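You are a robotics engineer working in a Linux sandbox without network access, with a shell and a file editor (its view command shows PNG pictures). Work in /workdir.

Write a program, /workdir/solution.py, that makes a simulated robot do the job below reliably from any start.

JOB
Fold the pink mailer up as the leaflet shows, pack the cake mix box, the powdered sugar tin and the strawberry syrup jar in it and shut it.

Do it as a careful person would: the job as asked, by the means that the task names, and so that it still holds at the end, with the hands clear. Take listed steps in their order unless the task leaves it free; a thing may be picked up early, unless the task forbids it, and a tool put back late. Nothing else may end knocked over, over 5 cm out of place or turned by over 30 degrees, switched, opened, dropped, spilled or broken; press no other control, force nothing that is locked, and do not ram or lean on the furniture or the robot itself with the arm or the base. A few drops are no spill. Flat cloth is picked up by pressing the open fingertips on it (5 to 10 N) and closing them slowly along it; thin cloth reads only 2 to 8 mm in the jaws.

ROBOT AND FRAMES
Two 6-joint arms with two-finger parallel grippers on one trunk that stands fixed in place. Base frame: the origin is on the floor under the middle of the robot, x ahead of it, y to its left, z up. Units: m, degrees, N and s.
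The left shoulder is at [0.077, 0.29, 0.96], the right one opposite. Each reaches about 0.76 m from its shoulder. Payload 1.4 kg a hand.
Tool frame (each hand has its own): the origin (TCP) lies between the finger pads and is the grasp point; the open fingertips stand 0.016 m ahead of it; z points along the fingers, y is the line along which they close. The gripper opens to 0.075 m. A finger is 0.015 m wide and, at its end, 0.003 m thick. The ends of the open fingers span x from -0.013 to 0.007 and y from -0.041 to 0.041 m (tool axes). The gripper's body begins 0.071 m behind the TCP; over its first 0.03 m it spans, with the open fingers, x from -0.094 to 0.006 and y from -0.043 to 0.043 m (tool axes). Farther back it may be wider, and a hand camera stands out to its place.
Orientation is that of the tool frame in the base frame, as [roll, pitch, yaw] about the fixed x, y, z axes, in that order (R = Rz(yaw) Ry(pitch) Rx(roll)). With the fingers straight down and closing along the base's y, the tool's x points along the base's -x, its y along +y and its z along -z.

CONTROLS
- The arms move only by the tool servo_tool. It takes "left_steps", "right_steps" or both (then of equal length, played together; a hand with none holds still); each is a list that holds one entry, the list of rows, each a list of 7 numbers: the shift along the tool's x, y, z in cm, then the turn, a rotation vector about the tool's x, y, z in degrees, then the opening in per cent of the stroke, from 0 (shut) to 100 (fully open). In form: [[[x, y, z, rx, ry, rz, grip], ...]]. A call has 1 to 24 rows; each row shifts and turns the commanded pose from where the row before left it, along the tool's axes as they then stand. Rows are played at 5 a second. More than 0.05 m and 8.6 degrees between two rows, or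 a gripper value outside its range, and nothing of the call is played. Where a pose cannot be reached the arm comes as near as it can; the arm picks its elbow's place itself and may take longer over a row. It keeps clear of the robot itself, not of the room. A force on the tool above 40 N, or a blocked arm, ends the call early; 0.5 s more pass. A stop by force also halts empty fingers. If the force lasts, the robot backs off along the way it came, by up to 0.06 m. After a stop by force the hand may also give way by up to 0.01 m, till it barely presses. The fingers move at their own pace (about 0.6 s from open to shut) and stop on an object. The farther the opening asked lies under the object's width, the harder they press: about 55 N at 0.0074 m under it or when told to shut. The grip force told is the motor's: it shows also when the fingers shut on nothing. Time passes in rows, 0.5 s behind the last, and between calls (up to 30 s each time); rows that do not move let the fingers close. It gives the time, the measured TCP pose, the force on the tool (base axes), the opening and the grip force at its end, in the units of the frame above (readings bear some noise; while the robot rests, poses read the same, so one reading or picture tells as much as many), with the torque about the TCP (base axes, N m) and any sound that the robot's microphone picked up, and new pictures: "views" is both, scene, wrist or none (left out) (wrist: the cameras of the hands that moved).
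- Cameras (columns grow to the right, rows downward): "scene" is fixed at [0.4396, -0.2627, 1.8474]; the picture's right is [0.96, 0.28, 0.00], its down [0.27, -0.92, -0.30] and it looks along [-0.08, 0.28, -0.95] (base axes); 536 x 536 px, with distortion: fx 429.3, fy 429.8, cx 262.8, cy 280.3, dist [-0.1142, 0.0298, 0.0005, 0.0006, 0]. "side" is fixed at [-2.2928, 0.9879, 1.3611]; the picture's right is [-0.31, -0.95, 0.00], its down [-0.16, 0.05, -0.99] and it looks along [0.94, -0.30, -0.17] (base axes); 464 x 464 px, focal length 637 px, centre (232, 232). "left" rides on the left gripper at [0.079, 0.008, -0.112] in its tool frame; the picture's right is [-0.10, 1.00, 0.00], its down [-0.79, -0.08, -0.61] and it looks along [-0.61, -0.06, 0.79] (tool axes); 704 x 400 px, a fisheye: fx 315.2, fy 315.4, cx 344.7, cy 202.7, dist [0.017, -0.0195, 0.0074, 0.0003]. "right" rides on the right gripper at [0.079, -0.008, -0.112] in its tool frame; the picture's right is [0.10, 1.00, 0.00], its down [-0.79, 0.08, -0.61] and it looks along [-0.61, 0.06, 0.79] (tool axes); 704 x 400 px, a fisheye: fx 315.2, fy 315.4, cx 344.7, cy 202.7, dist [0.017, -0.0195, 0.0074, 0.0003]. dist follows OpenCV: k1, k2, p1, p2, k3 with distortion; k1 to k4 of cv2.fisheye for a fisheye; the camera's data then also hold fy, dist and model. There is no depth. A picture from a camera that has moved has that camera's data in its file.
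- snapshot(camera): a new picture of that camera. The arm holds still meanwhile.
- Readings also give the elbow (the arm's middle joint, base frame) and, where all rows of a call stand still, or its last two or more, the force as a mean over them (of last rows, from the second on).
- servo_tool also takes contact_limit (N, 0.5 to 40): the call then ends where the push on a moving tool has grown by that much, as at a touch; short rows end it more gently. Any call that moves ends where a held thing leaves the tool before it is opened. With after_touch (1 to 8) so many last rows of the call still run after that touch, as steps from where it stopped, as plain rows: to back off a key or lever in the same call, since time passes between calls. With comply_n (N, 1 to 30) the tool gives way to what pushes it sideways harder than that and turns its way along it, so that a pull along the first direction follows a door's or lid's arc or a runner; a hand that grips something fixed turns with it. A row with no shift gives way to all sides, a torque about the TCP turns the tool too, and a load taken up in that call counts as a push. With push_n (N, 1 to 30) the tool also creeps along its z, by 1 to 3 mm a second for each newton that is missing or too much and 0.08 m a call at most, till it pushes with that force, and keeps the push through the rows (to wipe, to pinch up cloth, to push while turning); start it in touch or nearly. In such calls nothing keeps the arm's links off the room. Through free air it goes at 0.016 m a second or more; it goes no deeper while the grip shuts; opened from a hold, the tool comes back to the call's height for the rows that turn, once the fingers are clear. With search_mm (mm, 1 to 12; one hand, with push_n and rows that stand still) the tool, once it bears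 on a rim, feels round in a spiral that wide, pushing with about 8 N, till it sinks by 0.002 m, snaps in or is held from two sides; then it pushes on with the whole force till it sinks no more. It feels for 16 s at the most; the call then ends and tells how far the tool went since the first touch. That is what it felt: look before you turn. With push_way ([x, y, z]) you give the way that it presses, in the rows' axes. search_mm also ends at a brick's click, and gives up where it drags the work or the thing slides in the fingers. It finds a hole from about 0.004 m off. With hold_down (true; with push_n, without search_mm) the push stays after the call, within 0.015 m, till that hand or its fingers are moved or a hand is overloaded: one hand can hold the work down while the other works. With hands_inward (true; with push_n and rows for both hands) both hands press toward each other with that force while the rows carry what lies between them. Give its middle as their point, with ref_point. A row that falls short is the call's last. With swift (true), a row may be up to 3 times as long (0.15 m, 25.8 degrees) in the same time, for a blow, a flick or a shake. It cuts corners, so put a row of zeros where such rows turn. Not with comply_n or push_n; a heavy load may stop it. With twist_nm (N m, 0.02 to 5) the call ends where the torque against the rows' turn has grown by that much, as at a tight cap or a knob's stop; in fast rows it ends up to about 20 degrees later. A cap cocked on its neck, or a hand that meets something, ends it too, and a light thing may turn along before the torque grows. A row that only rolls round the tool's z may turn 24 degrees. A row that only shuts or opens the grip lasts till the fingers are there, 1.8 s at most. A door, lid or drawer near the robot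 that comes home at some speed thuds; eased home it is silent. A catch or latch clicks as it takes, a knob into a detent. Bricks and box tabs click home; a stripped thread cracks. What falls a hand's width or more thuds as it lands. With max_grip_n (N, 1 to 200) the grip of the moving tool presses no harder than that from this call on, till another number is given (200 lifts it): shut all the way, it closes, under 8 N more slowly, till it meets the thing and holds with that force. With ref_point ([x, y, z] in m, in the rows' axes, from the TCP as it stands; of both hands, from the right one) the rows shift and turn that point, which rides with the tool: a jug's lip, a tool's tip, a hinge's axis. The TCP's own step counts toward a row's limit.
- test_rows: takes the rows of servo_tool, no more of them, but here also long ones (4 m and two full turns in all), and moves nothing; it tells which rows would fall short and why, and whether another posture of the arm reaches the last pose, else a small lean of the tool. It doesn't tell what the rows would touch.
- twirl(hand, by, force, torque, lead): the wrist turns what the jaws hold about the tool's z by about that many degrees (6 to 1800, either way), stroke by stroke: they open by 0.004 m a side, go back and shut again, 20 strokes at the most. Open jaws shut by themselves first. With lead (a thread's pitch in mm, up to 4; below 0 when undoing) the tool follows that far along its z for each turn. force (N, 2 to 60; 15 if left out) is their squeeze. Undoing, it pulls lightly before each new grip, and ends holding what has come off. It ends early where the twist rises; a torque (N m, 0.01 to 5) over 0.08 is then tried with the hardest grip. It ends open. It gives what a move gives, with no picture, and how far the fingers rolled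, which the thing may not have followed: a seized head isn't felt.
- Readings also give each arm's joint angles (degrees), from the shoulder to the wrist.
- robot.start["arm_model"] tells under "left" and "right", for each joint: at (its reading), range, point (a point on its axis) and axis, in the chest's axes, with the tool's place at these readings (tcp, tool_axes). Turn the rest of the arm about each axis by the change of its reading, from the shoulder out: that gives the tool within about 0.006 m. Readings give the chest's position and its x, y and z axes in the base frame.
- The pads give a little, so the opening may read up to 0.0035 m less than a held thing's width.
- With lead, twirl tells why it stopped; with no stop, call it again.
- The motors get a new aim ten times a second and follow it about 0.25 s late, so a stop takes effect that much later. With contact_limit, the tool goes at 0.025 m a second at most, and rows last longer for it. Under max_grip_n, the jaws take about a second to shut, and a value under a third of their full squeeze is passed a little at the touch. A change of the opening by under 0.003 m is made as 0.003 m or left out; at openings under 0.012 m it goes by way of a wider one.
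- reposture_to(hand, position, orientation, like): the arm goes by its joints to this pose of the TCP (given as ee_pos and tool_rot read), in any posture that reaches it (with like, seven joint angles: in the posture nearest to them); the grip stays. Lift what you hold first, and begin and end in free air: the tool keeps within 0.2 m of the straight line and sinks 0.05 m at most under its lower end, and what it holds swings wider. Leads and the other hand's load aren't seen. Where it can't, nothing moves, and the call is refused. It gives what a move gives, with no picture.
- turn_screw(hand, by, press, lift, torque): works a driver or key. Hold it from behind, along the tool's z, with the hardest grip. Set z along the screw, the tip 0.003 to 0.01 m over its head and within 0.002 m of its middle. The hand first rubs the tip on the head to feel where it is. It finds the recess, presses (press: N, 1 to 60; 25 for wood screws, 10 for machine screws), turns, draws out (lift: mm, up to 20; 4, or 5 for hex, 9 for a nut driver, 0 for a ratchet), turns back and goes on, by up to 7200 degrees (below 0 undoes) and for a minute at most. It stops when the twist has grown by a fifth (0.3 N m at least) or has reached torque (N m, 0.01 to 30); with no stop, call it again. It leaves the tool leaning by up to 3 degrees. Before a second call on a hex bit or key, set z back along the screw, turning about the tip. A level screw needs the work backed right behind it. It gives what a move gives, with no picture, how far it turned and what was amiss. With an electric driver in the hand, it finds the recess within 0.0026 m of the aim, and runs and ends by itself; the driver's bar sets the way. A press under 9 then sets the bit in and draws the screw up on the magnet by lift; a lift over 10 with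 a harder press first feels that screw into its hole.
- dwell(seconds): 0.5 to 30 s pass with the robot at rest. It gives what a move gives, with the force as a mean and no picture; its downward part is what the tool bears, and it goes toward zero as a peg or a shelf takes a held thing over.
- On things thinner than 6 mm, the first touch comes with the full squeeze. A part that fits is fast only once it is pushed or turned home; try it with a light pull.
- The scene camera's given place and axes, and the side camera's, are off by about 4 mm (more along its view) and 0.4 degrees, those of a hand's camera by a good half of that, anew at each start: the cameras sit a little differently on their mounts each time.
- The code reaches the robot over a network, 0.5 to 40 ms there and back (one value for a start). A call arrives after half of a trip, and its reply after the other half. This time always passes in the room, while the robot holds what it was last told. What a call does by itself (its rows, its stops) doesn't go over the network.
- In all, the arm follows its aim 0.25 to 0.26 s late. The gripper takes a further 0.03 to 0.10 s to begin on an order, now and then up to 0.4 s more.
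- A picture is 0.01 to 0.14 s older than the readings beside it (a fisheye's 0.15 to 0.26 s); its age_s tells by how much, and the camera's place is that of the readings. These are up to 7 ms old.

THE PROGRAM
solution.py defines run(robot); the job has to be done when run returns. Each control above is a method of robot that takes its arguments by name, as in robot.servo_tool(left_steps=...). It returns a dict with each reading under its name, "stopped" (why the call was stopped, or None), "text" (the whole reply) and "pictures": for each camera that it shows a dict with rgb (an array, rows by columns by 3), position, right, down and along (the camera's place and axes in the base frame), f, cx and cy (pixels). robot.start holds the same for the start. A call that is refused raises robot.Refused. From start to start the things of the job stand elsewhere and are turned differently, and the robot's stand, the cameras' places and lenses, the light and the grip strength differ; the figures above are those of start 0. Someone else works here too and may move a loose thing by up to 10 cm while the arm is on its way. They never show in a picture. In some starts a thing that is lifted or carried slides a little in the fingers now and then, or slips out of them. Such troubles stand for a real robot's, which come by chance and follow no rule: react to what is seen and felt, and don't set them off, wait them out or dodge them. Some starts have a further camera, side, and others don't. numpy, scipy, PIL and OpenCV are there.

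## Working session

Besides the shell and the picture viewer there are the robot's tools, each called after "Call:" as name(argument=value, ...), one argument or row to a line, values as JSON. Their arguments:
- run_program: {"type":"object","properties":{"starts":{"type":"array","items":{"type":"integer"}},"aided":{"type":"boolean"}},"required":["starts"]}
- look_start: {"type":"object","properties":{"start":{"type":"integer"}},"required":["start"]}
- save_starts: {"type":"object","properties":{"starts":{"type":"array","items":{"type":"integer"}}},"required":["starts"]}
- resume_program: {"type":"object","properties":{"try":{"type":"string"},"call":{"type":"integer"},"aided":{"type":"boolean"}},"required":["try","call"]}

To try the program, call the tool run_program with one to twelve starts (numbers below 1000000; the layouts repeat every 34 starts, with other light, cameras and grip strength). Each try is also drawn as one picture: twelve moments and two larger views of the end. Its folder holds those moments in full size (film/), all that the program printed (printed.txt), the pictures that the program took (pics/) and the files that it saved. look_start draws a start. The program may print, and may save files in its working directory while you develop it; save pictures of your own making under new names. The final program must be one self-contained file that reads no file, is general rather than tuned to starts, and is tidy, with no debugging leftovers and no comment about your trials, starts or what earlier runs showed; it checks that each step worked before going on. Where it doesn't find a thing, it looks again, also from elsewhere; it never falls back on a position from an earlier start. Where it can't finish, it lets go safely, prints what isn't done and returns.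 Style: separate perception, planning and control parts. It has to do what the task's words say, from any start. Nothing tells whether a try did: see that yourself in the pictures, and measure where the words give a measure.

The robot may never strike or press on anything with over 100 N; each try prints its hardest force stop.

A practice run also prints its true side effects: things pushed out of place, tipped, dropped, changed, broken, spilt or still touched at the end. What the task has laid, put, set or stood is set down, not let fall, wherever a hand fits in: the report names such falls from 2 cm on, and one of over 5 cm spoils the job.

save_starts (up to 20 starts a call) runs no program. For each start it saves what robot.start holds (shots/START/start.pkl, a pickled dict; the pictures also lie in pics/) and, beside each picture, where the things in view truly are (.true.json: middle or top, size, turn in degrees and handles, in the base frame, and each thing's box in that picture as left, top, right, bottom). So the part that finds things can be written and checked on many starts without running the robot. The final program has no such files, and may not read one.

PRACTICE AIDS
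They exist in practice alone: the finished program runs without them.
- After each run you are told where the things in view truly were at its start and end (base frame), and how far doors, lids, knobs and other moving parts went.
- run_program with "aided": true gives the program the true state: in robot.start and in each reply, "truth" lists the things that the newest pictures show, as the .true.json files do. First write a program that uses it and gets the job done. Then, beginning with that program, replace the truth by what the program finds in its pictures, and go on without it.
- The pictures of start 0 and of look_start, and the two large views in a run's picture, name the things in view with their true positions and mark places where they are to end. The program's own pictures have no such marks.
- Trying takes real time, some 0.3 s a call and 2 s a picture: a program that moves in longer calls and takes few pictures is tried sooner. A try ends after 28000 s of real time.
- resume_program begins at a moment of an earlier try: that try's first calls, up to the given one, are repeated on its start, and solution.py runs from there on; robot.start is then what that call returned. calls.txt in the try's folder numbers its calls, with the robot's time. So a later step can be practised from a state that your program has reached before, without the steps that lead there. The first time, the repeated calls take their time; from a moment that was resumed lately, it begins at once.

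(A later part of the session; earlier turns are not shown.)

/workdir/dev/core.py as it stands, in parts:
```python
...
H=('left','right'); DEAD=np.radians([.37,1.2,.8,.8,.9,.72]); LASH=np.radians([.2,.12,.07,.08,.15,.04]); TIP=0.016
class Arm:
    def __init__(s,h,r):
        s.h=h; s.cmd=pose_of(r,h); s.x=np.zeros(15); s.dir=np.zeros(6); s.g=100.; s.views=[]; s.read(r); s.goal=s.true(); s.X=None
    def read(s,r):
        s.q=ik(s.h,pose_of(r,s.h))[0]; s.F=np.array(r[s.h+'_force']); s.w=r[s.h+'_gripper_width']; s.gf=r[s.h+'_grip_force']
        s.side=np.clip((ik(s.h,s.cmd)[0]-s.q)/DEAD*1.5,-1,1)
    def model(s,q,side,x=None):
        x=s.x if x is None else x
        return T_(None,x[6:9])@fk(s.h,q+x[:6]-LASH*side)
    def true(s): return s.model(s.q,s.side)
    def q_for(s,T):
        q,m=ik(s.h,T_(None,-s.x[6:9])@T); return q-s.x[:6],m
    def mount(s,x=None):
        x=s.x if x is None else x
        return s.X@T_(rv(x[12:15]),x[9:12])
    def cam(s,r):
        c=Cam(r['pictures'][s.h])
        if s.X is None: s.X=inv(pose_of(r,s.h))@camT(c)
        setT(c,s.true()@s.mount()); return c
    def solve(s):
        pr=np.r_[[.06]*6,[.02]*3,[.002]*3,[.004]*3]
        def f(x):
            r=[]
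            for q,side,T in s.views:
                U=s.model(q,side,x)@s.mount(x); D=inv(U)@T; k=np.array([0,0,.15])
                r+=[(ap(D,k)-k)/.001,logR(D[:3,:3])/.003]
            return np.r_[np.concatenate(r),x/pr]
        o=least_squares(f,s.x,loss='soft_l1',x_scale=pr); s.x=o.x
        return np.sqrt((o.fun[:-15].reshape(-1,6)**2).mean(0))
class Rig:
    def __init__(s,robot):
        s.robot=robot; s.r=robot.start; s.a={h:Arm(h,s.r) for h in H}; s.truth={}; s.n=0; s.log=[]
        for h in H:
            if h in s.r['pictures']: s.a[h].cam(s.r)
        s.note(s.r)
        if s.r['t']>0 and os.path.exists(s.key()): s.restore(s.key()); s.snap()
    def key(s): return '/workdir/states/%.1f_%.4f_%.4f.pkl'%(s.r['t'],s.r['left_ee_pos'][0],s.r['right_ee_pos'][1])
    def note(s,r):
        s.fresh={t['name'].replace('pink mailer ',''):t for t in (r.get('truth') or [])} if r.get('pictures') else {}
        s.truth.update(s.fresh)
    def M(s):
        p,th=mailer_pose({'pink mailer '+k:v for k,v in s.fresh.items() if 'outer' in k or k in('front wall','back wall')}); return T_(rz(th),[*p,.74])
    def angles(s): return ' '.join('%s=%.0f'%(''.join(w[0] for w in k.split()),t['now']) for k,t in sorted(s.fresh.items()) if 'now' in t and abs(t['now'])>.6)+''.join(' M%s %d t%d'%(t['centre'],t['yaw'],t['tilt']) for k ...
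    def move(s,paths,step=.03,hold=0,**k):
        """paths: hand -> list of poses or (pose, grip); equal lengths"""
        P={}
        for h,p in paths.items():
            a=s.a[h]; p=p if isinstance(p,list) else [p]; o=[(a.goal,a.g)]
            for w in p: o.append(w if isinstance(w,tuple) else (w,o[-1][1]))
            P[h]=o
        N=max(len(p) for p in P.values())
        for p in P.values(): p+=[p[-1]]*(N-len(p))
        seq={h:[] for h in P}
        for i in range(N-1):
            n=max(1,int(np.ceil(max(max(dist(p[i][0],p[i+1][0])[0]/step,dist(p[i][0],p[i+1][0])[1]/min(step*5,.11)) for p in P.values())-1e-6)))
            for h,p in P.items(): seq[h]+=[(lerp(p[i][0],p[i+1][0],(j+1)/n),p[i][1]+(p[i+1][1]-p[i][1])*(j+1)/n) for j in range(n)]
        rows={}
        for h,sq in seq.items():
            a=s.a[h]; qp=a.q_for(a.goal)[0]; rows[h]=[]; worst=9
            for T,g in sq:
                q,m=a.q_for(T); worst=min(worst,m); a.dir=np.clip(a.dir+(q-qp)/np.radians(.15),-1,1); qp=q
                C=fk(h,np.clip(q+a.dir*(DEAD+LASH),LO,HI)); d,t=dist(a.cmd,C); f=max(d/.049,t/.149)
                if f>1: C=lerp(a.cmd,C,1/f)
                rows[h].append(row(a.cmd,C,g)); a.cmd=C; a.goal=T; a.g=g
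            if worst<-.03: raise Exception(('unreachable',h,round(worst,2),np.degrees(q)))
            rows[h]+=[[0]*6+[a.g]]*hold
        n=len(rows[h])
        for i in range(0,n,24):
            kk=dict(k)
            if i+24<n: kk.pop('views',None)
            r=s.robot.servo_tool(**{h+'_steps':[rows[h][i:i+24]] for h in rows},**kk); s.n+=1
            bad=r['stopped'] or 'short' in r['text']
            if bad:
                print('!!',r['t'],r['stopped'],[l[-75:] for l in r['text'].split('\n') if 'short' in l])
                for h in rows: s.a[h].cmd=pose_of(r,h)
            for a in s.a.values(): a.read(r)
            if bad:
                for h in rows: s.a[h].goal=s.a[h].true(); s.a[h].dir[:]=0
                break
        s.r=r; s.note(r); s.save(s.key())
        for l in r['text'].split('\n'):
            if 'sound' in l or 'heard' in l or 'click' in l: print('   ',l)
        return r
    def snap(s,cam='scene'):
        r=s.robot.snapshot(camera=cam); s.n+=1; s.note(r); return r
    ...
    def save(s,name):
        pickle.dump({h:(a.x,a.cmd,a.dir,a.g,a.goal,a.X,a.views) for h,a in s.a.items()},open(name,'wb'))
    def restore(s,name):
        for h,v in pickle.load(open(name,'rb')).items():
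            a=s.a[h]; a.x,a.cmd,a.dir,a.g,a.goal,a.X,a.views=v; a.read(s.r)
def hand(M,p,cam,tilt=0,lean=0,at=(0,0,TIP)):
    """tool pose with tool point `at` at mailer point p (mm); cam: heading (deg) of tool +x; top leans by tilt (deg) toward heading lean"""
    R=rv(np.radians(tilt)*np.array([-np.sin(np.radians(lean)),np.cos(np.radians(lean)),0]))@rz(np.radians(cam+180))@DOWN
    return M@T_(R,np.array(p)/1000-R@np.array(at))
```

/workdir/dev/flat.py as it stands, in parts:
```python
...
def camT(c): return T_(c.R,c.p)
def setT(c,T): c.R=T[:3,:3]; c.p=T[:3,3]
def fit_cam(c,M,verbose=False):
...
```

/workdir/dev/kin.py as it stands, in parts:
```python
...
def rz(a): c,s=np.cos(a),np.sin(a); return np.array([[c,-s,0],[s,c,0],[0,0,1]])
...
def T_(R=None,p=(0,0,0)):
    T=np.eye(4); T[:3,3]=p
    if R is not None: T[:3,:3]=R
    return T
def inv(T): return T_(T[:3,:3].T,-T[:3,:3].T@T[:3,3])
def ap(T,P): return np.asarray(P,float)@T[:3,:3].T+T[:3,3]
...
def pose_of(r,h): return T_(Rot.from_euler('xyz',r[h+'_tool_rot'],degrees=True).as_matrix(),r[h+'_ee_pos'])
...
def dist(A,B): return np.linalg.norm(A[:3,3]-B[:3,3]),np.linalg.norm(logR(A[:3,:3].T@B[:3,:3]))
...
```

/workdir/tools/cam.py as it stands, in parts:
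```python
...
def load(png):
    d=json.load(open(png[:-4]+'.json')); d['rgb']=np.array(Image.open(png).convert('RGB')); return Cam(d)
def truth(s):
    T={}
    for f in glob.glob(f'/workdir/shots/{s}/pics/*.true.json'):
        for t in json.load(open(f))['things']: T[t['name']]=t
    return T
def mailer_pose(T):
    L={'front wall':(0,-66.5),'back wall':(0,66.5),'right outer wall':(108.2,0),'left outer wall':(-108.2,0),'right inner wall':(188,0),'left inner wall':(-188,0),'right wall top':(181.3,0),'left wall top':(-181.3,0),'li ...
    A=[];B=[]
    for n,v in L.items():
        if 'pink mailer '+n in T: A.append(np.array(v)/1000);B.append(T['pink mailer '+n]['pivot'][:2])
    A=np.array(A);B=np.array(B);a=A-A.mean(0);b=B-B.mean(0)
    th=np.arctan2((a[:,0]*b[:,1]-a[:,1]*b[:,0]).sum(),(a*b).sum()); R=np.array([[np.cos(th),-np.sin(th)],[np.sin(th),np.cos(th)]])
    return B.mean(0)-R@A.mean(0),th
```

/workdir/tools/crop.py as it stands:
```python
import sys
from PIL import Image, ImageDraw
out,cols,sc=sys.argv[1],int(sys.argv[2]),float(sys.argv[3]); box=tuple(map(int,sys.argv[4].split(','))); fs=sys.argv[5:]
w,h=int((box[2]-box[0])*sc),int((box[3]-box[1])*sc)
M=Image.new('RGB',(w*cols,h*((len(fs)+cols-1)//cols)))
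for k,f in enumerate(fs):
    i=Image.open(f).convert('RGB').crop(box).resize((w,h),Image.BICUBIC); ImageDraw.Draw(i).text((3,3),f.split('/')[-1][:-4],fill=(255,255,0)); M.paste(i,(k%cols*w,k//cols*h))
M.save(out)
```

```bash
cd /workdir; python3 tools/crop.py v/m1.png 3 2.0 170,60,400,260 $(ls runs/010_start29/pics/*right.png | tail -16 | head -6); python3 - <<'E'
import sys,glob; sys.path.insert(0,'/workdir/dev')
from core import *
for f in sorted(glob.glob('states/5[0-9]*')+glob.glob('states/46.6*')):
    x,cmd,d,g,goal,X,v=pickle.load(open(f,'rb'))['right']; print(f[7:11],np.degrees(ik('right',cmd)[0]),d)
E
```

```text
46.6 [19.7 20.2 51.9 10.8 17.8 26.1] [ 1.   1.   1.  -1.  -0.4  1. ]
50.5 [20.2 20.  51.1 11.3 19.  26.2] [-1.  1.  1. -1.  1. -1.]
52.0 [14.1 18.1 55.2  6.7 30.  21.1] [0. 0. 0. 0. 0. 0.]
52.6 [28.3 13.1 43.5 21.  15.7 35. ] [ 1. -1. -1.  1. -1.  1.]
54.4 [23.2 20.2 49.5 11.7 18.5 29.4] [-1.  1.  1. -1.  1. -1.]
55.6 [33.8 21.  36.1 31.2  2.9 38.9] [ 1.  1. -1.  1. -1.  1.]
56.8 [32.1 16.8 40.2 22.1 15.  38.8] [ 1.  1. -1.  1. -1.  1.]
58.8 [24.2 17.5 48.2 15.4 18.3 30.4] [-1.  1.  1. -1.  1. -1.]
58.8 [15.1 19.2 53.7  9.1 24.4 21.7] [-1.  1.  1. -1.  1. -1.]
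```

View /workdir/v/m1.png

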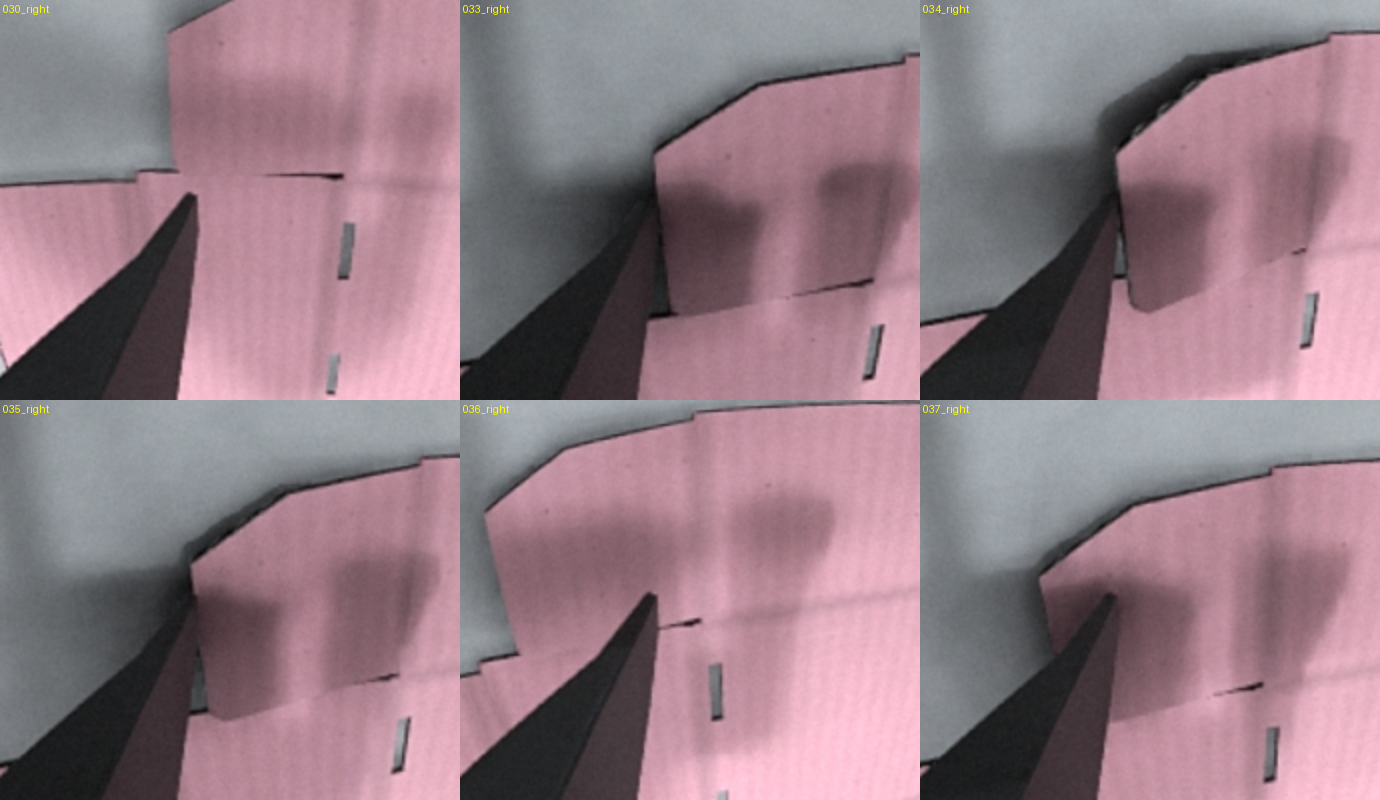

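```bash
cd /workdir; cat > /tmp/a.py <<'E'
import sys,glob; sys.path.insert(0,'/workdir/dev')
from core import *
st=pickle.load(open('shots/29/start.pkl','rb'))
a=Arm('right',st); a.x,_,_,_,_,a.X,a.views=pickle.load(open('dev/s29a.pkl','rb'))['right']
p,th=mailer_pose(truth(29)); M=T_(rz(th),[*p,.74]); print(p*1000,np.degrees(th))
fo=(0,-.0375,TIP)
for f in sorted(glob.glob('runs/010_start29/pics/*right.png'))[-21:-8]:
    c=load(f); q=ik('right',camT(c)@inv(a.X))[0]; T0=a.model(q,0*q); setT(c,T0@a.mount())
    T,g,res,_=fit_cam(c,M); T1=T@inv(a.mount())
    print(f[-13:],g.sum(),ap(inv(M)@T0,fo)*1000,ap(inv(M)@T1,fo)*1000)
E
python3 /tmp/a.py
```

```text
[373.3 -21. ] -94.748642989923
030_right.png 129 [149.4 -98.   74.2] [146.  -94.8  74.5]
033_right.png 95 [ 163.9 -107.1    2. ] [ 166.5 -103.3    4. ]
034_right.png 88 [ 160.4 -106.8   20.8] [ 162.5 -103.5   21.8]
035_right.png 92 [ 164.7 -110.9    9.1] [ 166.  -107.8   11.5]
036_right.png 116 [ 122.3 -106.8   45.1] [ 123.  -102.8   46.9]
037_right.png 86 [ 147.7 -113.7   11.8] [ 148.4 -110.8   15.5]
038_right.png 109 [ 100.3 -110.5   50.3] [ 100.4 -106.6   51.9]
039_right.png 86 [ 142.4 -110.6   26. ] [ 142.  -109.2   29.5]
```

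```bash
cd /workdir; python3 - <<'E'
s=open('dev/core.py').read()
s=s.replace("        s.r=r; s.note(r); s.save(s.key())\n","""        s.r=r; s.note(r); s.save(s.key())
        s.log.append((r['t'],{h:(ik(h,a.cmd)[0],a.q.copy(),a.dir.copy(),a.F,h in paths) for h,a in s.a.items()},hold)); pickle.dump(s.log,open('jl.pkl','wb'))
""")
open('dev/core.py','w').write(s)
E
cat > solution.py <<'E'
import sys; sys.path.insert(0,'/workdir/dev')
from core import *
def run(robot):
    g=Rig(robot); print({k:v.get('pivot') for k,v in g.fresh.items()},g.M()*1000); M=T_(rz(np.radians(-95)),[.3733,-.0212,.74]); L,R=g.a['left'],g.a['right']
    fo=(0,-.0375,TIP)
    def rep(tag):
        print(g.r['t'],tag,'R',ap(inv(M)@R.true(),fo)*1000,R.F@M[:3,:3],g.angles().split('M')[0])
    rh=lambda x,z,t=24:hand(M,(x,-92,z),-90,t,0,fo)
    pol=lambda r,a,t=24:rh(105+r*np.cos(np.radians(a)),1.5+r*np.sin(np.radians(a)),t)
    g.move({'right':[rh(180,40),rh(175,8)]},hold=2); g.move({'right':rh(173,2)},step=.003,hold=2); rep('down')
    g.move({'right':rh(160,1.5)},step=.005,hold=2,views='both'); rep('under')
    g.move({'right':rh(148,20)},step=.005,hold=2,views='both'); rep('up')
    g.move({'right':rh(150,40)},step=.005,hold=2,views='both'); rep('up')
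    g.move({'right':[rh(175,40),rh(175,6)]},step=.01,hold=2,views='both'); rep('back')
    g.move({'right':rh(155,5)},step=.01,hold=2,views='both'); rep('under')
    if g.truth['right front ear']['now']<9: return
    for a in (60,90,110,130,150):
        g.move({'right':[pol(45,b) for b in np.arange(max(10,a-50),a+1,10)]},step=.01,hold=2,views='both'); rep('at%d'%a)
        g.move({'right':[pol(45,b) for b in np.arange(a,max(a-65,5),-10)]},step=.01,hold=2,views='both'); rep('   rel')
    g.move({'right':pol(85,60)},step=.02,views='both'); rep('free')
    robot.dwell(seconds=20); g.snap('right'); rep('wait')
E
```

```text
(no output)
```

Call:
resume_program(
  try="008_start29",
  call=20,
  aided=true,
)

```text
start 29: the program ran to its end; ended at 57 s after 7 calls; force stops 0; side effects: kit box front is still touched; kit box right front ear is still touched; picture: runs/011_start29/film.png
truly, at the start (base frame, m): pink mailer middle [0.373, -0.021, 0.741], turned -95.0 degrees; cake mix box middle [0.547, -0.507, 0.766], turned -116.0 degrees; pink mailer inside top [0.377, -0.021, 0.743], turned -95.0 degrees; powdered sugar tin middle [0.475, -0.45, 0.766], turned -131.0 degrees; strawberry syrup jar middle [0.388, -0.436, 0.773], turned -119.0 degrees; pink mailer front wall middle [0.271, -0.012, 0.741], turned to 0.0 degrees (shut 90.0, open 0.0); pink mailer right front ear middle [0.261, -0.147, 0.741], turned to -0.0 degrees (shut 90.0, open 0.0); pink mailer right outer wall middle [0.361, -0.166, 0.741], turned to 0.0 degrees (shut 90.0, open 0.0); pink mailer left front ear middle [0.283, 0.122, 0.741], turned to -0.0 degrees (shut 90.0, open 0.0); pink mailer right wall top middle [0.358, -0.205, 0.741], turned to 0.0 degrees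 (shut 90.0, open 0.0); pink mailer left outer wall middle [0.385, 0.123, 0.741], turned to 0.0 degrees (shut 90.0, open 0.0); pink mailer back wall middle [0.476, -0.03, 0.741], turned to -0.0 degrees (shut 90.0, open 0.0); pink mailer right inner wall middle [0.355, -0.244, 0.741], turned to 0.0 degrees (shut 90.0, open 0.0); pink mailer right back ear middle [0.463, -0.164, 0.741], turned to 0.0 degrees (shut 90.0, open 0.0); pink mailer left wall top middle [0.389, 0.163, 0.741], turned to 0.0 degrees (shut 90.0, open 0.0); pink mailer left back ear middle [0.486, 0.105, 0.741], turned to 0.0 degrees (shut 90.0, open 0.0)
truly, at the end (base frame, m): pink mailer middle [0.373, -0.021, 0.742], turned -95.0 degrees; cake mix box middle [0.547, -0.507, 0.766], turned -116.0 degrees; pink mailer inside top [0.377, -0.022, 0.743], turned -95.0 degrees; powdered sugar tin middle [0.475, -0.45, 0.766], turned -131.0 degrees; strawberry syrup jar middle [0.388, -0.436, 0.773], turned -119.0 degrees; pink mailer right front ear middle [0.26, -0.147, 0.743], turned to 3.4 degrees (shut 90.0, open 0.0); pink mailer left front ear middle [0.283, 0.122, 0.742], turned to 1.2 degrees (shut 90.0, open 0.0); pink mailer front wall middle [0.271, -0.012, 0.742], turned to 0.0 degrees (shut 90.0, open 0.0); pink mailer right outer wall middle [0.361, -0.166, 0.742], turned to -0.0 degrees (shut 90.0, open 0.0); pink mailer left outer wall middle [0.386, 0.123, 0.742], turned to 0.5 degrees (shut 90.0, open 0.0); pink mailer right wall top middle [0.357, -0.205, 0.742], turned to -0.0 degrees (shut 90.0, open 0.0); pink mailer left wall top middle [0.389, 0.163, 0.742], turned to 0.0 degrees (shut 90.0, open 0.0); pink mailer right inner wall middle [0.354, -0.245, 0.742], turned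 to -0.0 degrees (shut 90.0, open 0.0); pink mailer left inner wall middle [0.392, 0.202, 0.743], turned to 0.0 degrees (shut 90.0, open 0.0); pink mailer right back ear middle [0.463, -0.165, 0.742], turned to -0.0 degrees (shut 90.0, open 0.0); pink mailer left back ear middle [0.486, 0.105, 0.742], turned to 1.3 degrees (shut 90.0, open 0.0)
truly, parts that move: pink mailer front wall turns from 90 (shut) to 0 (open) degrees: 0 at the start, 0 to 0 on the way, 0 at the end; pink mailer right front ear turns from 90 (shut) to 0 (open) degrees: -0 at the start, -0 to 21.6 on the way, 3.4 at the end; pink mailer right outer wall turns from 90 (shut) to 0 (open) degrees: 0 at the start, 0 to 0 on the way, -0 at the end; pink mailer left front ear turns from 90 (shut) to 0 (open) degrees: -0 at the start, -0 to 1.2 on the way, 1.2 at the end; pink mailer right wall top turns from 90 (shut) to 0 (open) degrees: 0 at the start, 0 to 0 on the way, -0 at the end; pink mailer left outer wall turns from 90 (shut) to 0 (open) degrees: 0 at the start, 0 to 0.5 on the way, 0.5 at the end; pink mailer back wall turns from 90 (shut) to 0 (open) degrees: -0 at the start, -0 to -0 on the way, -0 at the end; pink mailer right inner wall turns from 90 (shut) to 0 (open) degrees: 0 at the start, 0 to 0 on the way, -0 at the end
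{'pink mailer': None, 'cake mix box': None, 'inside': None, 'powdered sugar tin': None, 'strawberry syrup jar': None, 'left front ear': [0.279, 0.092, 0.741], 'right front ear': [0.261, -0.117, 0.742], 'front wall': [0.307, -0.015, 0.742], 'left outer wall': [0.382, 0.087, 0.742], 'left wall top': [0.389, 0.159, 0.742], 'right outer wall': [0.364, -0.129, 0.742], 'right wall top': [0.357, -0.202, 0.742], 'left inner wall': [0.389, 0.166, 0.742], 'right inner wall': [0.357, -0.209, 0.742], 'left back ear': [0.485, 0.074, 0.742], 'right back ear': [0.467, -0.135, 0.742]} [[ -83.9  996.5    0.   373.1]
 [-996.5  -83.9    0.   -20.9]
 [   0.     0.  1000.   740. ]
 [   0.     0.     0.  1000. ]]
47.5 down R [ 178.7 -100.3    3.1] [1.4 0.5 0.7] 
49.1 under R [169.2 -99.1   2.9] [ 2.4 -1.6  0.4] rfe=5 
51.1 up R [166.5 -99.   20.1] [ 4.8  0.6 -0.4] rfe=22 
53.1 up R [159.6 -93.6  43.2] [-0.8  0.8 -0.3] lbe=1 lfe=1 rfe=6 
55.4 back R [ 181.8 -100.8    6.2] [-0.7 -0.5  0.9] lbe=1 lfe=1 rfe=6 
57.0 under R [ 169.8 -100.1    4.3] [ 3.  -1.   0.9] lbe=1 lfe=1 rfe=3
```

```bash
cd /workdir; ls states | grep -E '^4[0-4]'; grep -n "os.path.exists" dev/core.py; cat runs/011_start29/calls.txt | sed -n '18,23p'; ls runs/011_start29
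```

```text
40.3_0.2764_-0.1163.pkl
41.6_0.2765_-0.1074.pkl
43.8_0.2763_-0.1337.pkl
41:        if s.r['t']>0 and os.path.exists(s.key()): s.restore(s.key()); s.snap()
18 40.3 s servo_tool
19 41.6 s servo_tool
20 43.8 s servo_tool
21 46.0 s servo_tool
22 47.5 s servo_tool
23 49.1 s servo_tool
calls.txt
film
film.png
jl.pkl
pics
printed.txt
solution.py
```

```bash
cd /workdir; python3 - <<'E'
s=open('dev/core.py').read()
s=s.replace("    def __init__(s,robot):","    def __init__(s,robot,run=None):")
s=s.replace("        if s.r['t']>0 and os.path.exists(s.key()): s.restore(s.key()); s.snap()\n","""        if run:
            import glob
            f=min(glob.glob('/workdir/runs/%s_*/st_*.pkl'%run),key=lambda f:abs(float(f.split('st_')[-1][:-4])-s.r['t']))
            print('resume',s.r['t'],f[-13:],s.r['left_ee_pos'],s.r['right_ee_pos']); s.restore(f); s.snap()
""")
s=s.replace("return '/workdir/states/%.1f_%.4f_%.4f.pkl'%(s.r['t'],s.r['left_ee_pos'][0],s.r['right_ee_pos'][1])","return 'st_%.1f.pkl'%s.r['t']")
open('dev/core.py','w').write(s)
E
cp states/43.8* runs/008_start29/st_43.8.pkl; rm -r states
sed -i "s/g=Rig(robot); print({k:v.get('pivot') for k,v in g.fresh.items()},g.M()\*1000);/g=Rig(robot,'008');/" solution.py
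```

```text
(no output)
```

Call:
resume_program(
  try="008_start29",
  call=20,
  aided=true,
)

```text
start 29: the program ran to its end; ended at 57 s after 8 calls; force stops 0; side effects: kit box front is still touched; kit box right front ear is still touched; picture: runs/012_start29/film.png
truly, at the start (base frame, m): pink mailer middle [0.373, -0.021, 0.741], turned -95.0 degrees; cake mix box middle [0.547, -0.507, 0.766], turned -116.0 degrees; pink mailer inside top [0.377, -0.021, 0.743], turned -95.0 degrees; powdered sugar tin middle [0.475, -0.45, 0.766], turned -131.0 degrees; strawberry syrup jar middle [0.388, -0.436, 0.773], turned -119.0 degrees; pink mailer front wall middle [0.271, -0.012, 0.741], turned to 0.0 degrees (shut 90.0, open 0.0); pink mailer right front ear middle [0.261, -0.147, 0.741], turned to -0.0 degrees (shut 90.0, open 0.0); pink mailer right outer wall middle [0.361, -0.166, 0.741], turned to 0.0 degrees (shut 90.0, open 0.0); pink mailer left front ear middle [0.283, 0.122, 0.741], turned to -0.0 degrees (shut 90.0, open 0.0); pink mailer right wall top middle [0.358, -0.205, 0.741], turned to 0.0 degrees (shut 90.0, open 0.0); pink mailer left outer wall middle [0.385, 0.123, 0.741], turned to 0.0 degrees (shut 90.0, open 0.0); pink mailer back wall middle [0.476, -0.03, 0.741], turned to -0.0 degrees (shut 90.0, open 0.0); pink mailer right inner wall middle [0.355, -0.244, 0.741], turned to 0.0 degrees (shut 90.0, open 0.0); pink mailer right back ear middle [0.463, -0.164, 0.741], turned to 0.0 degrees (shut 90.0, open 0.0); pink mailer left wall top middle [0.389, 0.163, 0.741], turned to 0.0 degrees (shut 90.0, open 0.0); pink mailer left back ear middle [0.486, 0.105, 0.741], turned to 0.0 degrees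 (shut 90.0, open 0.0)
truly, at the end (base frame, m): pink mailer middle [0.373, -0.021, 0.742], turned -95.0 degrees; cake mix box middle [0.547, -0.507, 0.766], turned -116.0 degrees; pink mailer inside top [0.377, -0.022, 0.743], turned -95.0 degrees; powdered sugar tin middle [0.475, -0.45, 0.766], turned -131.0 degrees; strawberry syrup jar middle [0.388, -0.436, 0.773], turned -119.0 degrees; pink mailer right front ear middle [0.26, -0.147, 0.744], turned to 4.7 degrees (shut 90.0, open 0.0); pink mailer left front ear middle [0.283, 0.122, 0.742], turned to 0.1 degrees (shut 90.0, open 0.0); pink mailer right outer wall middle [0.36, -0.166, 0.742], turned to -0.0 degrees (shut 90.0, open 0.0); pink mailer front wall middle [0.271, -0.012, 0.742], turned to -0.0 degrees (shut 90.0, open 0.0); pink mailer right wall top middle [0.357, -0.205, 0.742], turned to -0.0 degrees (shut 90.0, open 0.0); pink mailer left outer wall middle [0.386, 0.123, 0.742], turned to 0.1 degrees (shut 90.0, open 0.0); pink mailer right inner wall middle [0.354, -0.245, 0.742], turned to -0.0 degrees (shut 90.0, open 0.0); pink mailer left wall top middle [0.389, 0.163, 0.742], turned to -0.0 degrees (shut 90.0, open 0.0); pink mailer left inner wall middle [0.392, 0.202, 0.742], turned to -0.0 degrees (shut 90.0, open 0.0); pink mailer right back ear middle [0.463, -0.165, 0.742], turned to -0.0 degrees (shut 90.0, open 0.0); pink mailer left back ear middle [0.486, 0.105, 0.742], turned to 0.1 degrees (shut 90.0, open 0.0)
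truly, parts that move: pink mailer front wall turns from 90 (shut) to 0 (open) degrees: 0 at the start, 0 to 0 on the way, -0 at the end; pink mailer right front ear turns from 90 (shut) to 0 (open) degrees: -0 at the start, -0 to 15.2 on the way, 4.7 at the end; pink mailer right outer wall turns from 90 (shut) to 0 (open) degrees: 0 at the start, 0 to 0 on the way, -0 at the end; pink mailer left front ear turns from 90 (shut) to 0 (open) degrees: -0 at the start, -0 to 0.1 on the way, 0.1 at the end; pink mailer right wall top turns from 90 (shut) to 0 (open) degrees: 0 at the start, 0 to 0 on the way, -0 at the end; pink mailer left outer wall turns from 90 (shut) to 0 (open) degrees: 0 at the start, 0 to 0.1 on the way, 0.1 at the end; pink mailer back wall turns from 90 (shut) to 0 (open) degrees: -0 at the start, -0 to -0 on the way, -0 at the end; pink mailer right inner wall turns from 90 (shut) to 0 (open) degrees: 0 at the start, 0 to 0 on the way, -0 at the end
resume 43.8 9/st_43.8.pkl [0.2762, 0.0747, 0.7616] [0.2683, -0.1339, 0.834]
47.6 down R [179.1 -94.1   0.8] [4.  1.4 7.1] 
49.2 under R [178.4 -94.9   0.5] [ 6.2 -2.1  7.6] rfe=5 
51.1 up R [163.3 -91.8  14.9] [ 4.3  0.6 -0.6] rfe=15 
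53.1 up R [159.  -89.   37.1] [-0.6  0.9 -0.4] rfe=6 
55.5 back R [178.8 -93.7   1.8] [-0.2 -0.6  1.2] rfe=6 
57.1 under R [163.5 -92.8   0.9] [ 1.9 -1.6  0.7] rfe=5
```

```bash
cd /workdir; cat > /tmp/a.py <<'E'
import sys,pickle; sys.path.insert(0,'/workdir/dev')
from core import *
np.set_printoptions(precision=2)
L=pickle.load(open('runs/004_start63/log.pkl','rb'))
for h in H:
    E=[];T=[]
    for l in L[1:]:
        if l['hold']==0: continue
        qc=ik(h,l['cmd'][h])[0]; qm=ik(h,pose_of(l['r'],h))[0]
        E.append(qc-qm); T.append(jac(h,qm).T@np.r_[l['r'][h+'_force'],l['r'][h+'_ft_torque']])
    E=np.array(E);T=np.array(T)
    for j in range(6):
        c=np.polyfit(E[:,j],T[:,j],1); print(h,j,c,np.std(T[:,j]-np.polyval(c,E[:,j])).round(3))
for t,d,hold in pickle.load(open('runs/012_start29/jl.pkl','rb')):
    qc,qm,dr,F,mv=d['right']; J=jac('right',qm); tip=fk('right',qm)[:3,:3]@[0,-.0375,TIP]
    print(t,np.degrees(qc-qm),dr,F,J.T@np.r_[F,np.cross(tip,F)])
qc,qm,dr,F,mv=d['left']; print(np.degrees(qc-qm),F,jac('left',qm).T@np.r_[F,0,0,0])
E
python3 /tmp/a.py
```

```text
left 0 [-13.22   0.04] 0.165
left 1 [1.65 0.08] 0.293
left 2 [-36.6   -0.14] 0.298
left 3 [-0.46  0.07] 0.356
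left 4 [-0.7   0.03] 0.088
left 5 [-1.81 -0.  ] 0.044
right 0 [-14.6   -0.01] 0.179
right 1 [0.88 0.09] 0.279
right 2 [-27.93  -0.1 ] 0.314
right 3 [-0.15  0.02] 0.345
right 4 [-1.34 -0.02] 0.095
right 5 [-2.41  0.01] 0.043
46.1 [ 0.65  0.86  0.65 -1.04  0.89  0.41] [ 1.    1.    1.   -1.    0.04  1.  ] [ 0.  -1.3  0.2] [-0.27  0.03  0.12  0.09 -0.21 -0.05]
47.6 [ 0.87  1.25  0.47 -1.27  0.45  0.76] [ 1.    1.    1.   -1.   -0.36  1.  ] [ 1.  -4.1  7.1] [-0.95 -1.45 -0.73  0.24 -0.37 -0.07]
49.2 [ 1.51  1.66 -1.04 -3.27  2.22  1.35] [ 1.  1. -1. -1. -1.  1.] [-2.6 -6.   7.6] [-0.96 -0.66  1.12  1.33 -0.54 -0.03]
51.1 [ 1.28 -1.61 -1.11  0.01  1.69  1.89] [ 1. -1. -1.  1. -1.  1.] [ 0.2 -4.3 -0.6] [-0.93  0.37  0.61  0.28 -0.76 -0.2 ]
53.1 [ 0.12 -1.25 -1.13  0.93  1.03 -0.16] [-1.   -1.   -1.    1.   -0.55 -1.  ] [ 0.9  0.5 -0.4] [-0.   -0.1  -0.38 -0.27  0.01 -0.02]
55.5 [-0.04  0.29  0.78 -0.73  1.07 -0.28] [-1.  1.  1. -1.  1. -1.] [-0.6  0.3  1.2] [ 0.13 -0.13  0.11  0.17  0.14  0.06]
57.1 [ 0.93  0.66 -0.98 -1.12  0.32  1.42] [ 1.  1. -1. -1. -1.  1.] [-1.8 -1.7  0.7] [-0.14  0.34  0.95  0.59 -0.14  0.01]
[ 0.16  4.21  1.43 -4.8   0.05  0.75] [-2.8  2.4 20.8] [-0.11 -5.35 -2.07  0.66  0.2  -0.09]
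```

```bash
cd /workdir; python3 - <<'E'
s=open('dev/core.py').read()
s=s.replace("class Arm:","KP=np.array([80,80,80,10,10,10.])\nclass Arm:")
s=s.replace("s.g=100.; s.views","s.g=100.; s.W=np.zeros(6); s.views")
s=s.replace("""o=[(a.goal,a.g)]
            for w in p: o.append(w if isinstance(w,tuple) else (w,o[-1][1]))""","""o=[(a.goal,a.g,a.W)]
            for w in p:
                w=w if isinstance(w,tuple) else (w,)
                o.append((w[0],w[1] if len(w)>1 and w[1] is not None else o[-1][1],w[2] if len(w)>2 else np.zeros(6)))""")
s=s.replace("p[i][1]+(p[i+1][1]-p[i][1])*(j+1)/n) for j","p[i][1]+(p[i+1][1]-p[i][1])*(j+1)/n,p[i][2]+(p[i+1][2]-p[i][2])*(j+1)/n) for j")
s=s.replace("n=max(1,int(np.ceil(max(max(dist(p[i][0],p[i+1][0])[0]/step,","n=max(1,int(np.ceil(max(max(np.linalg.norm(p[i][2]-p[i+1][2])/2.5,dist(p[i][0],p[i+1][0])[0]/step,")
s=s.replace("for T,g in sq:","for T,g,W in sq:")
s=s.replace("q+a.dir*(DEAD+LASH),LO,HI)","q+a.dir*(DEAD+LASH)+(jac(h,q).T@W/KP if W.any() else 0),LO,HI)")
s=s.replace("a.goal=T; a.g=g","a.goal=T; a.g=g; a.W=W")
s=s.replace("s.a[h].dir[:]=0","s.a[h].dir[:]=0; s.a[h].W=np.zeros(6)")
s=s.replace("(a.x,a.cmd,a.dir,a.g,a.goal,a.X,a.views) for","(a.x,a.cmd,a.dir,a.g,a.goal,a.X,a.views,a.W) for").replace("a.X,a.views=v;","a.X,a.views=v[:7]; a.W=v[7] if len(v)>7 else np.zeros(6);")
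s+='''
def push(M,T,F,at=(0,0,TIP),g=None):
    F=M[:3,:3]@np.array(F,float); return (T,g,np.r_[F,np.cross(T[:3,:3]@np.array(at),F)])
'''
open('dev/core.py','w').write(s)
E
cat > solution.py <<'E'
import sys; sys.path.insert(0,'/workdir/dev')
from core import *
def run(robot):
    g=Rig(robot,'012'); M=T_(rz(np.radians(-95)),[.3733,-.0212,.74]); L,R=g.a['left'],g.a['right']
    fo=(0,-.0375,TIP)
    def rep(tag):
        print(g.r['t'],tag,'R',ap(inv(M)@R.true(),fo)*1000,R.F@M[:3,:3],g.angles().split('M')[0])
    rh=lambda x,z,t=24:hand(M,(x,-92,z),-90,t,0,fo)
    pol=lambda r,a,t=24:rh(105+r*np.cos(np.radians(a)),1.5+r*np.sin(np.radians(a)),t)
    def lift(a,N,T): c,s=np.cos(np.radians(a)),np.sin(np.radians(a)); return push(M,pol(58.5,a),(-N*c-T*s,0,-N*s+T*c),fo)
    for a,N in ((10,4),(20,4),(30,4),(40,3),(50,2)):
        g.move({'right':[lift(a-10,N,0.5),lift(a,N,1)]},step=.004,hold=1,views='both'); rep('lift%d'%a)
    g.move({'right':[pol(58,50),pol(75,45),rh(180,6)]},step=.02,hold=2,views='both'); rep('back')
    g.move({'right':rh(155,5)},step=.01,hold=2,views='both'); rep('under')
    if g.truth['right front ear']['now']<9: return
    for a in (70,90,110,130,150):
        g.move({'right':[pol(45,b) for b in np.arange(max(10,a-60),a+1,10)]},step=.01,hold=2,views='both'); rep('at%d'%a)
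        g.move({'right':[pol(45,b) for b in np.arange(a,max(a-75,5),-10)]},step=.01,hold=2,views='both'); rep('   rel')
    g.move({'right':pol(85,60)},step=.02,views='both'); rep('free')
    robot.dwell(seconds=20); g.snap('right'); rep('wait')
E
tail -1 runs/012_start29/calls.txt
```

```text
28 57.1 s servo_tool
```

Call:
resume_program(
  try="012_start29",
  call=28,
  aided=true,
)

```text
start 29: the program ran to its end; ended at 117 s after 21 calls; force stops 0; side effects: kit box front is still touched; picture: runs/013_start29/film.png
truly, at the start (base frame, m): pink mailer middle [0.373, -0.021, 0.741], turned -95.0 degrees; cake mix box middle [0.547, -0.507, 0.766], turned -116.0 degrees; pink mailer inside top [0.377, -0.021, 0.743], turned -95.0 degrees; powdered sugar tin middle [0.475, -0.45, 0.766], turned -131.0 degrees; strawberry syrup jar middle [0.388, -0.436, 0.773], turned -119.0 degrees; pink mailer front wall middle [0.271, -0.012, 0.741], turned to 0.0 degrees (shut 90.0, open 0.0); pink mailer right front ear middle [0.261, -0.147, 0.741], turned to -0.0 degrees (shut 90.0, open 0.0); pink mailer right outer wall middle [0.361, -0.166, 0.741], turned to 0.0 degrees (shut 90.0, open 0.0); pink mailer left front ear middle [0.283, 0.122, 0.741], turned to -0.0 degrees (shut 90.0, open 0.0); pink mailer right wall top middle [0.358, -0.205, 0.741], turned to 0.0 degrees (shut 90.0, open 0.0); pink mailer left outer wall middle [0.385, 0.123, 0.741], turned to 0.0 degrees (shut 90.0, open 0.0); pink mailer back wall middle [0.476, -0.03, 0.741], turned to -0.0 degrees (shut 90.0, open 0.0); pink mailer right inner wall middle [0.355, -0.244, 0.741], turned to 0.0 degrees (shut 90.0, open 0.0); pink mailer right back ear middle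 [0.463, -0.164, 0.741], turned to 0.0 degrees (shut 90.0, open 0.0); pink mailer left wall top middle [0.389, 0.163, 0.741], turned to 0.0 degrees (shut 90.0, open 0.0); pink mailer left back ear middle [0.486, 0.105, 0.741], turned to 0.0 degrees (shut 90.0, open 0.0)
truly, at the end (base frame, m): pink mailer middle [0.373, -0.021, 0.742], turned -95.0 degrees; cake mix box middle [0.547, -0.507, 0.766], turned -116.0 degrees; pink mailer inside top [0.377, -0.022, 0.743], turned -95.0 degrees; powdered sugar tin middle [0.475, -0.45, 0.766], turned -131.0 degrees; strawberry syrup jar middle [0.388, -0.436, 0.773], turned -119.0 degrees; pink mailer left front ear middle [0.284, 0.122, 0.742], turned to 0.6 degrees (shut 90.0, open 0.0); pink mailer right front ear middle [0.262, -0.123, 0.771], turned to 78.2 degrees (shut 90.0, open 0.0); pink mailer front wall middle [0.271, -0.012, 0.742], turned to -0.0 degrees (shut 90.0, open 0.0); pink mailer left outer wall middle [0.386, 0.123, 0.742], turned to 0.5 degrees (shut 90.0, open 0.0); pink mailer left wall top middle [0.389, 0.163, 0.742], turned to -0.0 degrees (shut 90.0, open 0.0); pink mailer right outer wall middle [0.36, -0.166, 0.742], turned to 0.0 degrees (shut 90.0, open 0.0); pink mailer right wall top middle [0.357, -0.205, 0.742], turned to -0.0 degrees (shut 90.0, open 0.0); pink mailer left inner wall middle [0.393, 0.202, 0.742], turned to -0.0 degrees (shut 90.0, open 0.0); pink mailer right inner wall middle [0.354, -0.245, 0.742], turned to -0.0 degrees (shut 90.0, open 0.0); pink mailer left back ear middle [0.486, 0.104, 0.742], turned to 0.5 degrees (shut 90.0, open 0.0); pink mailer right back ear middle [0.463, -0.165, 0.742], turned to -0.0 degrees (shut 90.0, open 0.0)
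truly, parts that move: pink mailer front wall turns from 90 (shut) to 0 (open) degrees: 0 at the start, 0 to 0 on the way, -0 at the end; pink mailer right front ear turns from 90 (shut) to 0 (open) degrees: -0 at the start, -0 to 149.6 on the way, 78.2 at the end; pink mailer right outer wall turns from 90 (shut) to 0 (open) degrees: 0 at the start, 0 to 0 on the way, 0 at the end; pink mailer left front ear turns from 90 (shut) to 0 (open) degrees: -0 at the start, -0 to 0.6 on the way, 0.6 at the end; pink mailer right wall top turns from 90 (shut) to 0 (open) degrees: 0 at the start, 0 to 0 on the way, -0 at the end; pink mailer left outer wall turns from 90 (shut) to 0 (open) degrees: 0 at the start, 0 to 0.6 on the way, 0.5 at the end; pink mailer back wall turns from 90 (shut) to 0 (open) degrees: -0 at the start, -0 to -0 on the way, -0 at the end; pink mailer right inner wall turns from 90 (shut) to 0 (open) degrees: 0 at the start, 0 to 0 on the way, -0 at the end
resume 57.1 9/st_57.1.pkl [0.2764, 0.0748, 0.7615] [0.2709, -0.1519, 0.7698]
59.1 lift10 R [161.9 -93.1  11.6] [ 3.5 -1.4 -0.7] rfe=16 
60.7 lift20 R [158.9 -93.1  20.3] [ 5.6 -0.6 -1. ] rfe=24 
62.3 lift30 R [153.7 -92.9  29.9] [ 3.5 -0.6 -0.5] rfe=34 
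63.9 lift40 R [146.  -92.4  38.6] [ 2.4 -0.2 -0.8] rfe=45 
65.5 lift50 R [140.8 -92.3  44.7] [ 2.9  0.3 -2.6] rfe=51 
67.4 back R [181.6 -96.1   2.4] [-0.5  0.2  0.5] rfe=22 
69.0 under R [155.5 -92.1   2.8] [ 1.1 -1.3  0.6] rfe=22 
71.4 at70 R [124.8 -90.3  40.6] [ 1.   0.6 -1.8] rfe=63 
73.8    rel R [153.6 -93.5   7.5] [-0.5  0.4  1.4] rfe=30 
76.4 at90 R [112.9 -91.5  42.6] [ 1.6 -0.1  0.3] rfe=78 
79.0    rel R [153.1 -93.6  14.3] [0.4 0.1 0.8] rfe=38 
81.7 at110 R [ 97.9 -94.6  39.2] [ 2.2 -0.6  0.9] rfe=99 
84.3    rel R [141.3 -93.4  26.3] [-0.5  0.6  1.3] rfe=50 
87.1 at130 R [ 81.7 -93.4  32.8] [ 1.6 -0.8  1.1] rfe=125 
89.7    rel R [129.  -92.6  37.3] [-1.3  1.2 -0.8] rfe=64 
92.5 at150 R [ 69.6 -94.8  22.2] [ 1.6 -1.4  1.5] rfe=150 
95.0    rel R [112.9 -92.1  44.7] [-1.6  0.8 -0.4] rfe=79 
96.2 free R [148.4 -90.1  74.2] [-1.1  1.2 -0.5] rfe=78 
96.2 wait R [148.4 -90.1  74.2] [-1.1  1.2 -0.5] rfe=78
```

```bash
cd /workdir
cat > solution.py <<'E'
import sys; sys.path.insert(0,'/workdir/dev')
from core import *
def run(robot):
    g=Rig(robot,'013'); M=T_(rz(np.radians(-95)),[.3733,-.0212,.74]); L,R=g.a['left'],g.a['right']
    fo=(0,-.0375,TIP)
    def rep(tag):
        print(g.r['t'],tag,'R',ap(inv(M)@R.true(),fo)*1000,R.F@M[:3,:3],g.angles().split('M')[0])
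    def rh(x,z,t=24): return hand(M,(x,-92,z),-90,t,0,fo)
    pol=lambda r,a,t=24:rh(105+r*np.cos(np.radians(a)),1.5+r*np.sin(np.radians(a)),t)
    g.move({'right':[pol(75,40),pol(45,45)]})
    def fold(a,F=0,wait=0,r=42):
        g.move({'right':[pol(r,b) for b in np.arange(90,a+1,10)]+[push(M,pol(r,a),(0,0,-F),fo)]},step=.01,hold=2,views='both'); rep('at%d F%d w%d r%d'%(a,F,wait,r))
        if wait: robot.dwell(seconds=wait)
        g.move({'right':[pol(r,b) for b in np.arange(a,60,-10)]},step=.015,hold=2,views='both'); rep('   rel')
    fold(150); fold(150); fold(150,0,25); fold(170); fold(175,4); fold(175,15); fold(175,15,0,15); fold(175,10,25)
E
tail -3 runs/013_start29/calls.txt
```

```text
47 96.2 s servo_tool
48 116.8 s dwell
49 116.8 s snapshot
```

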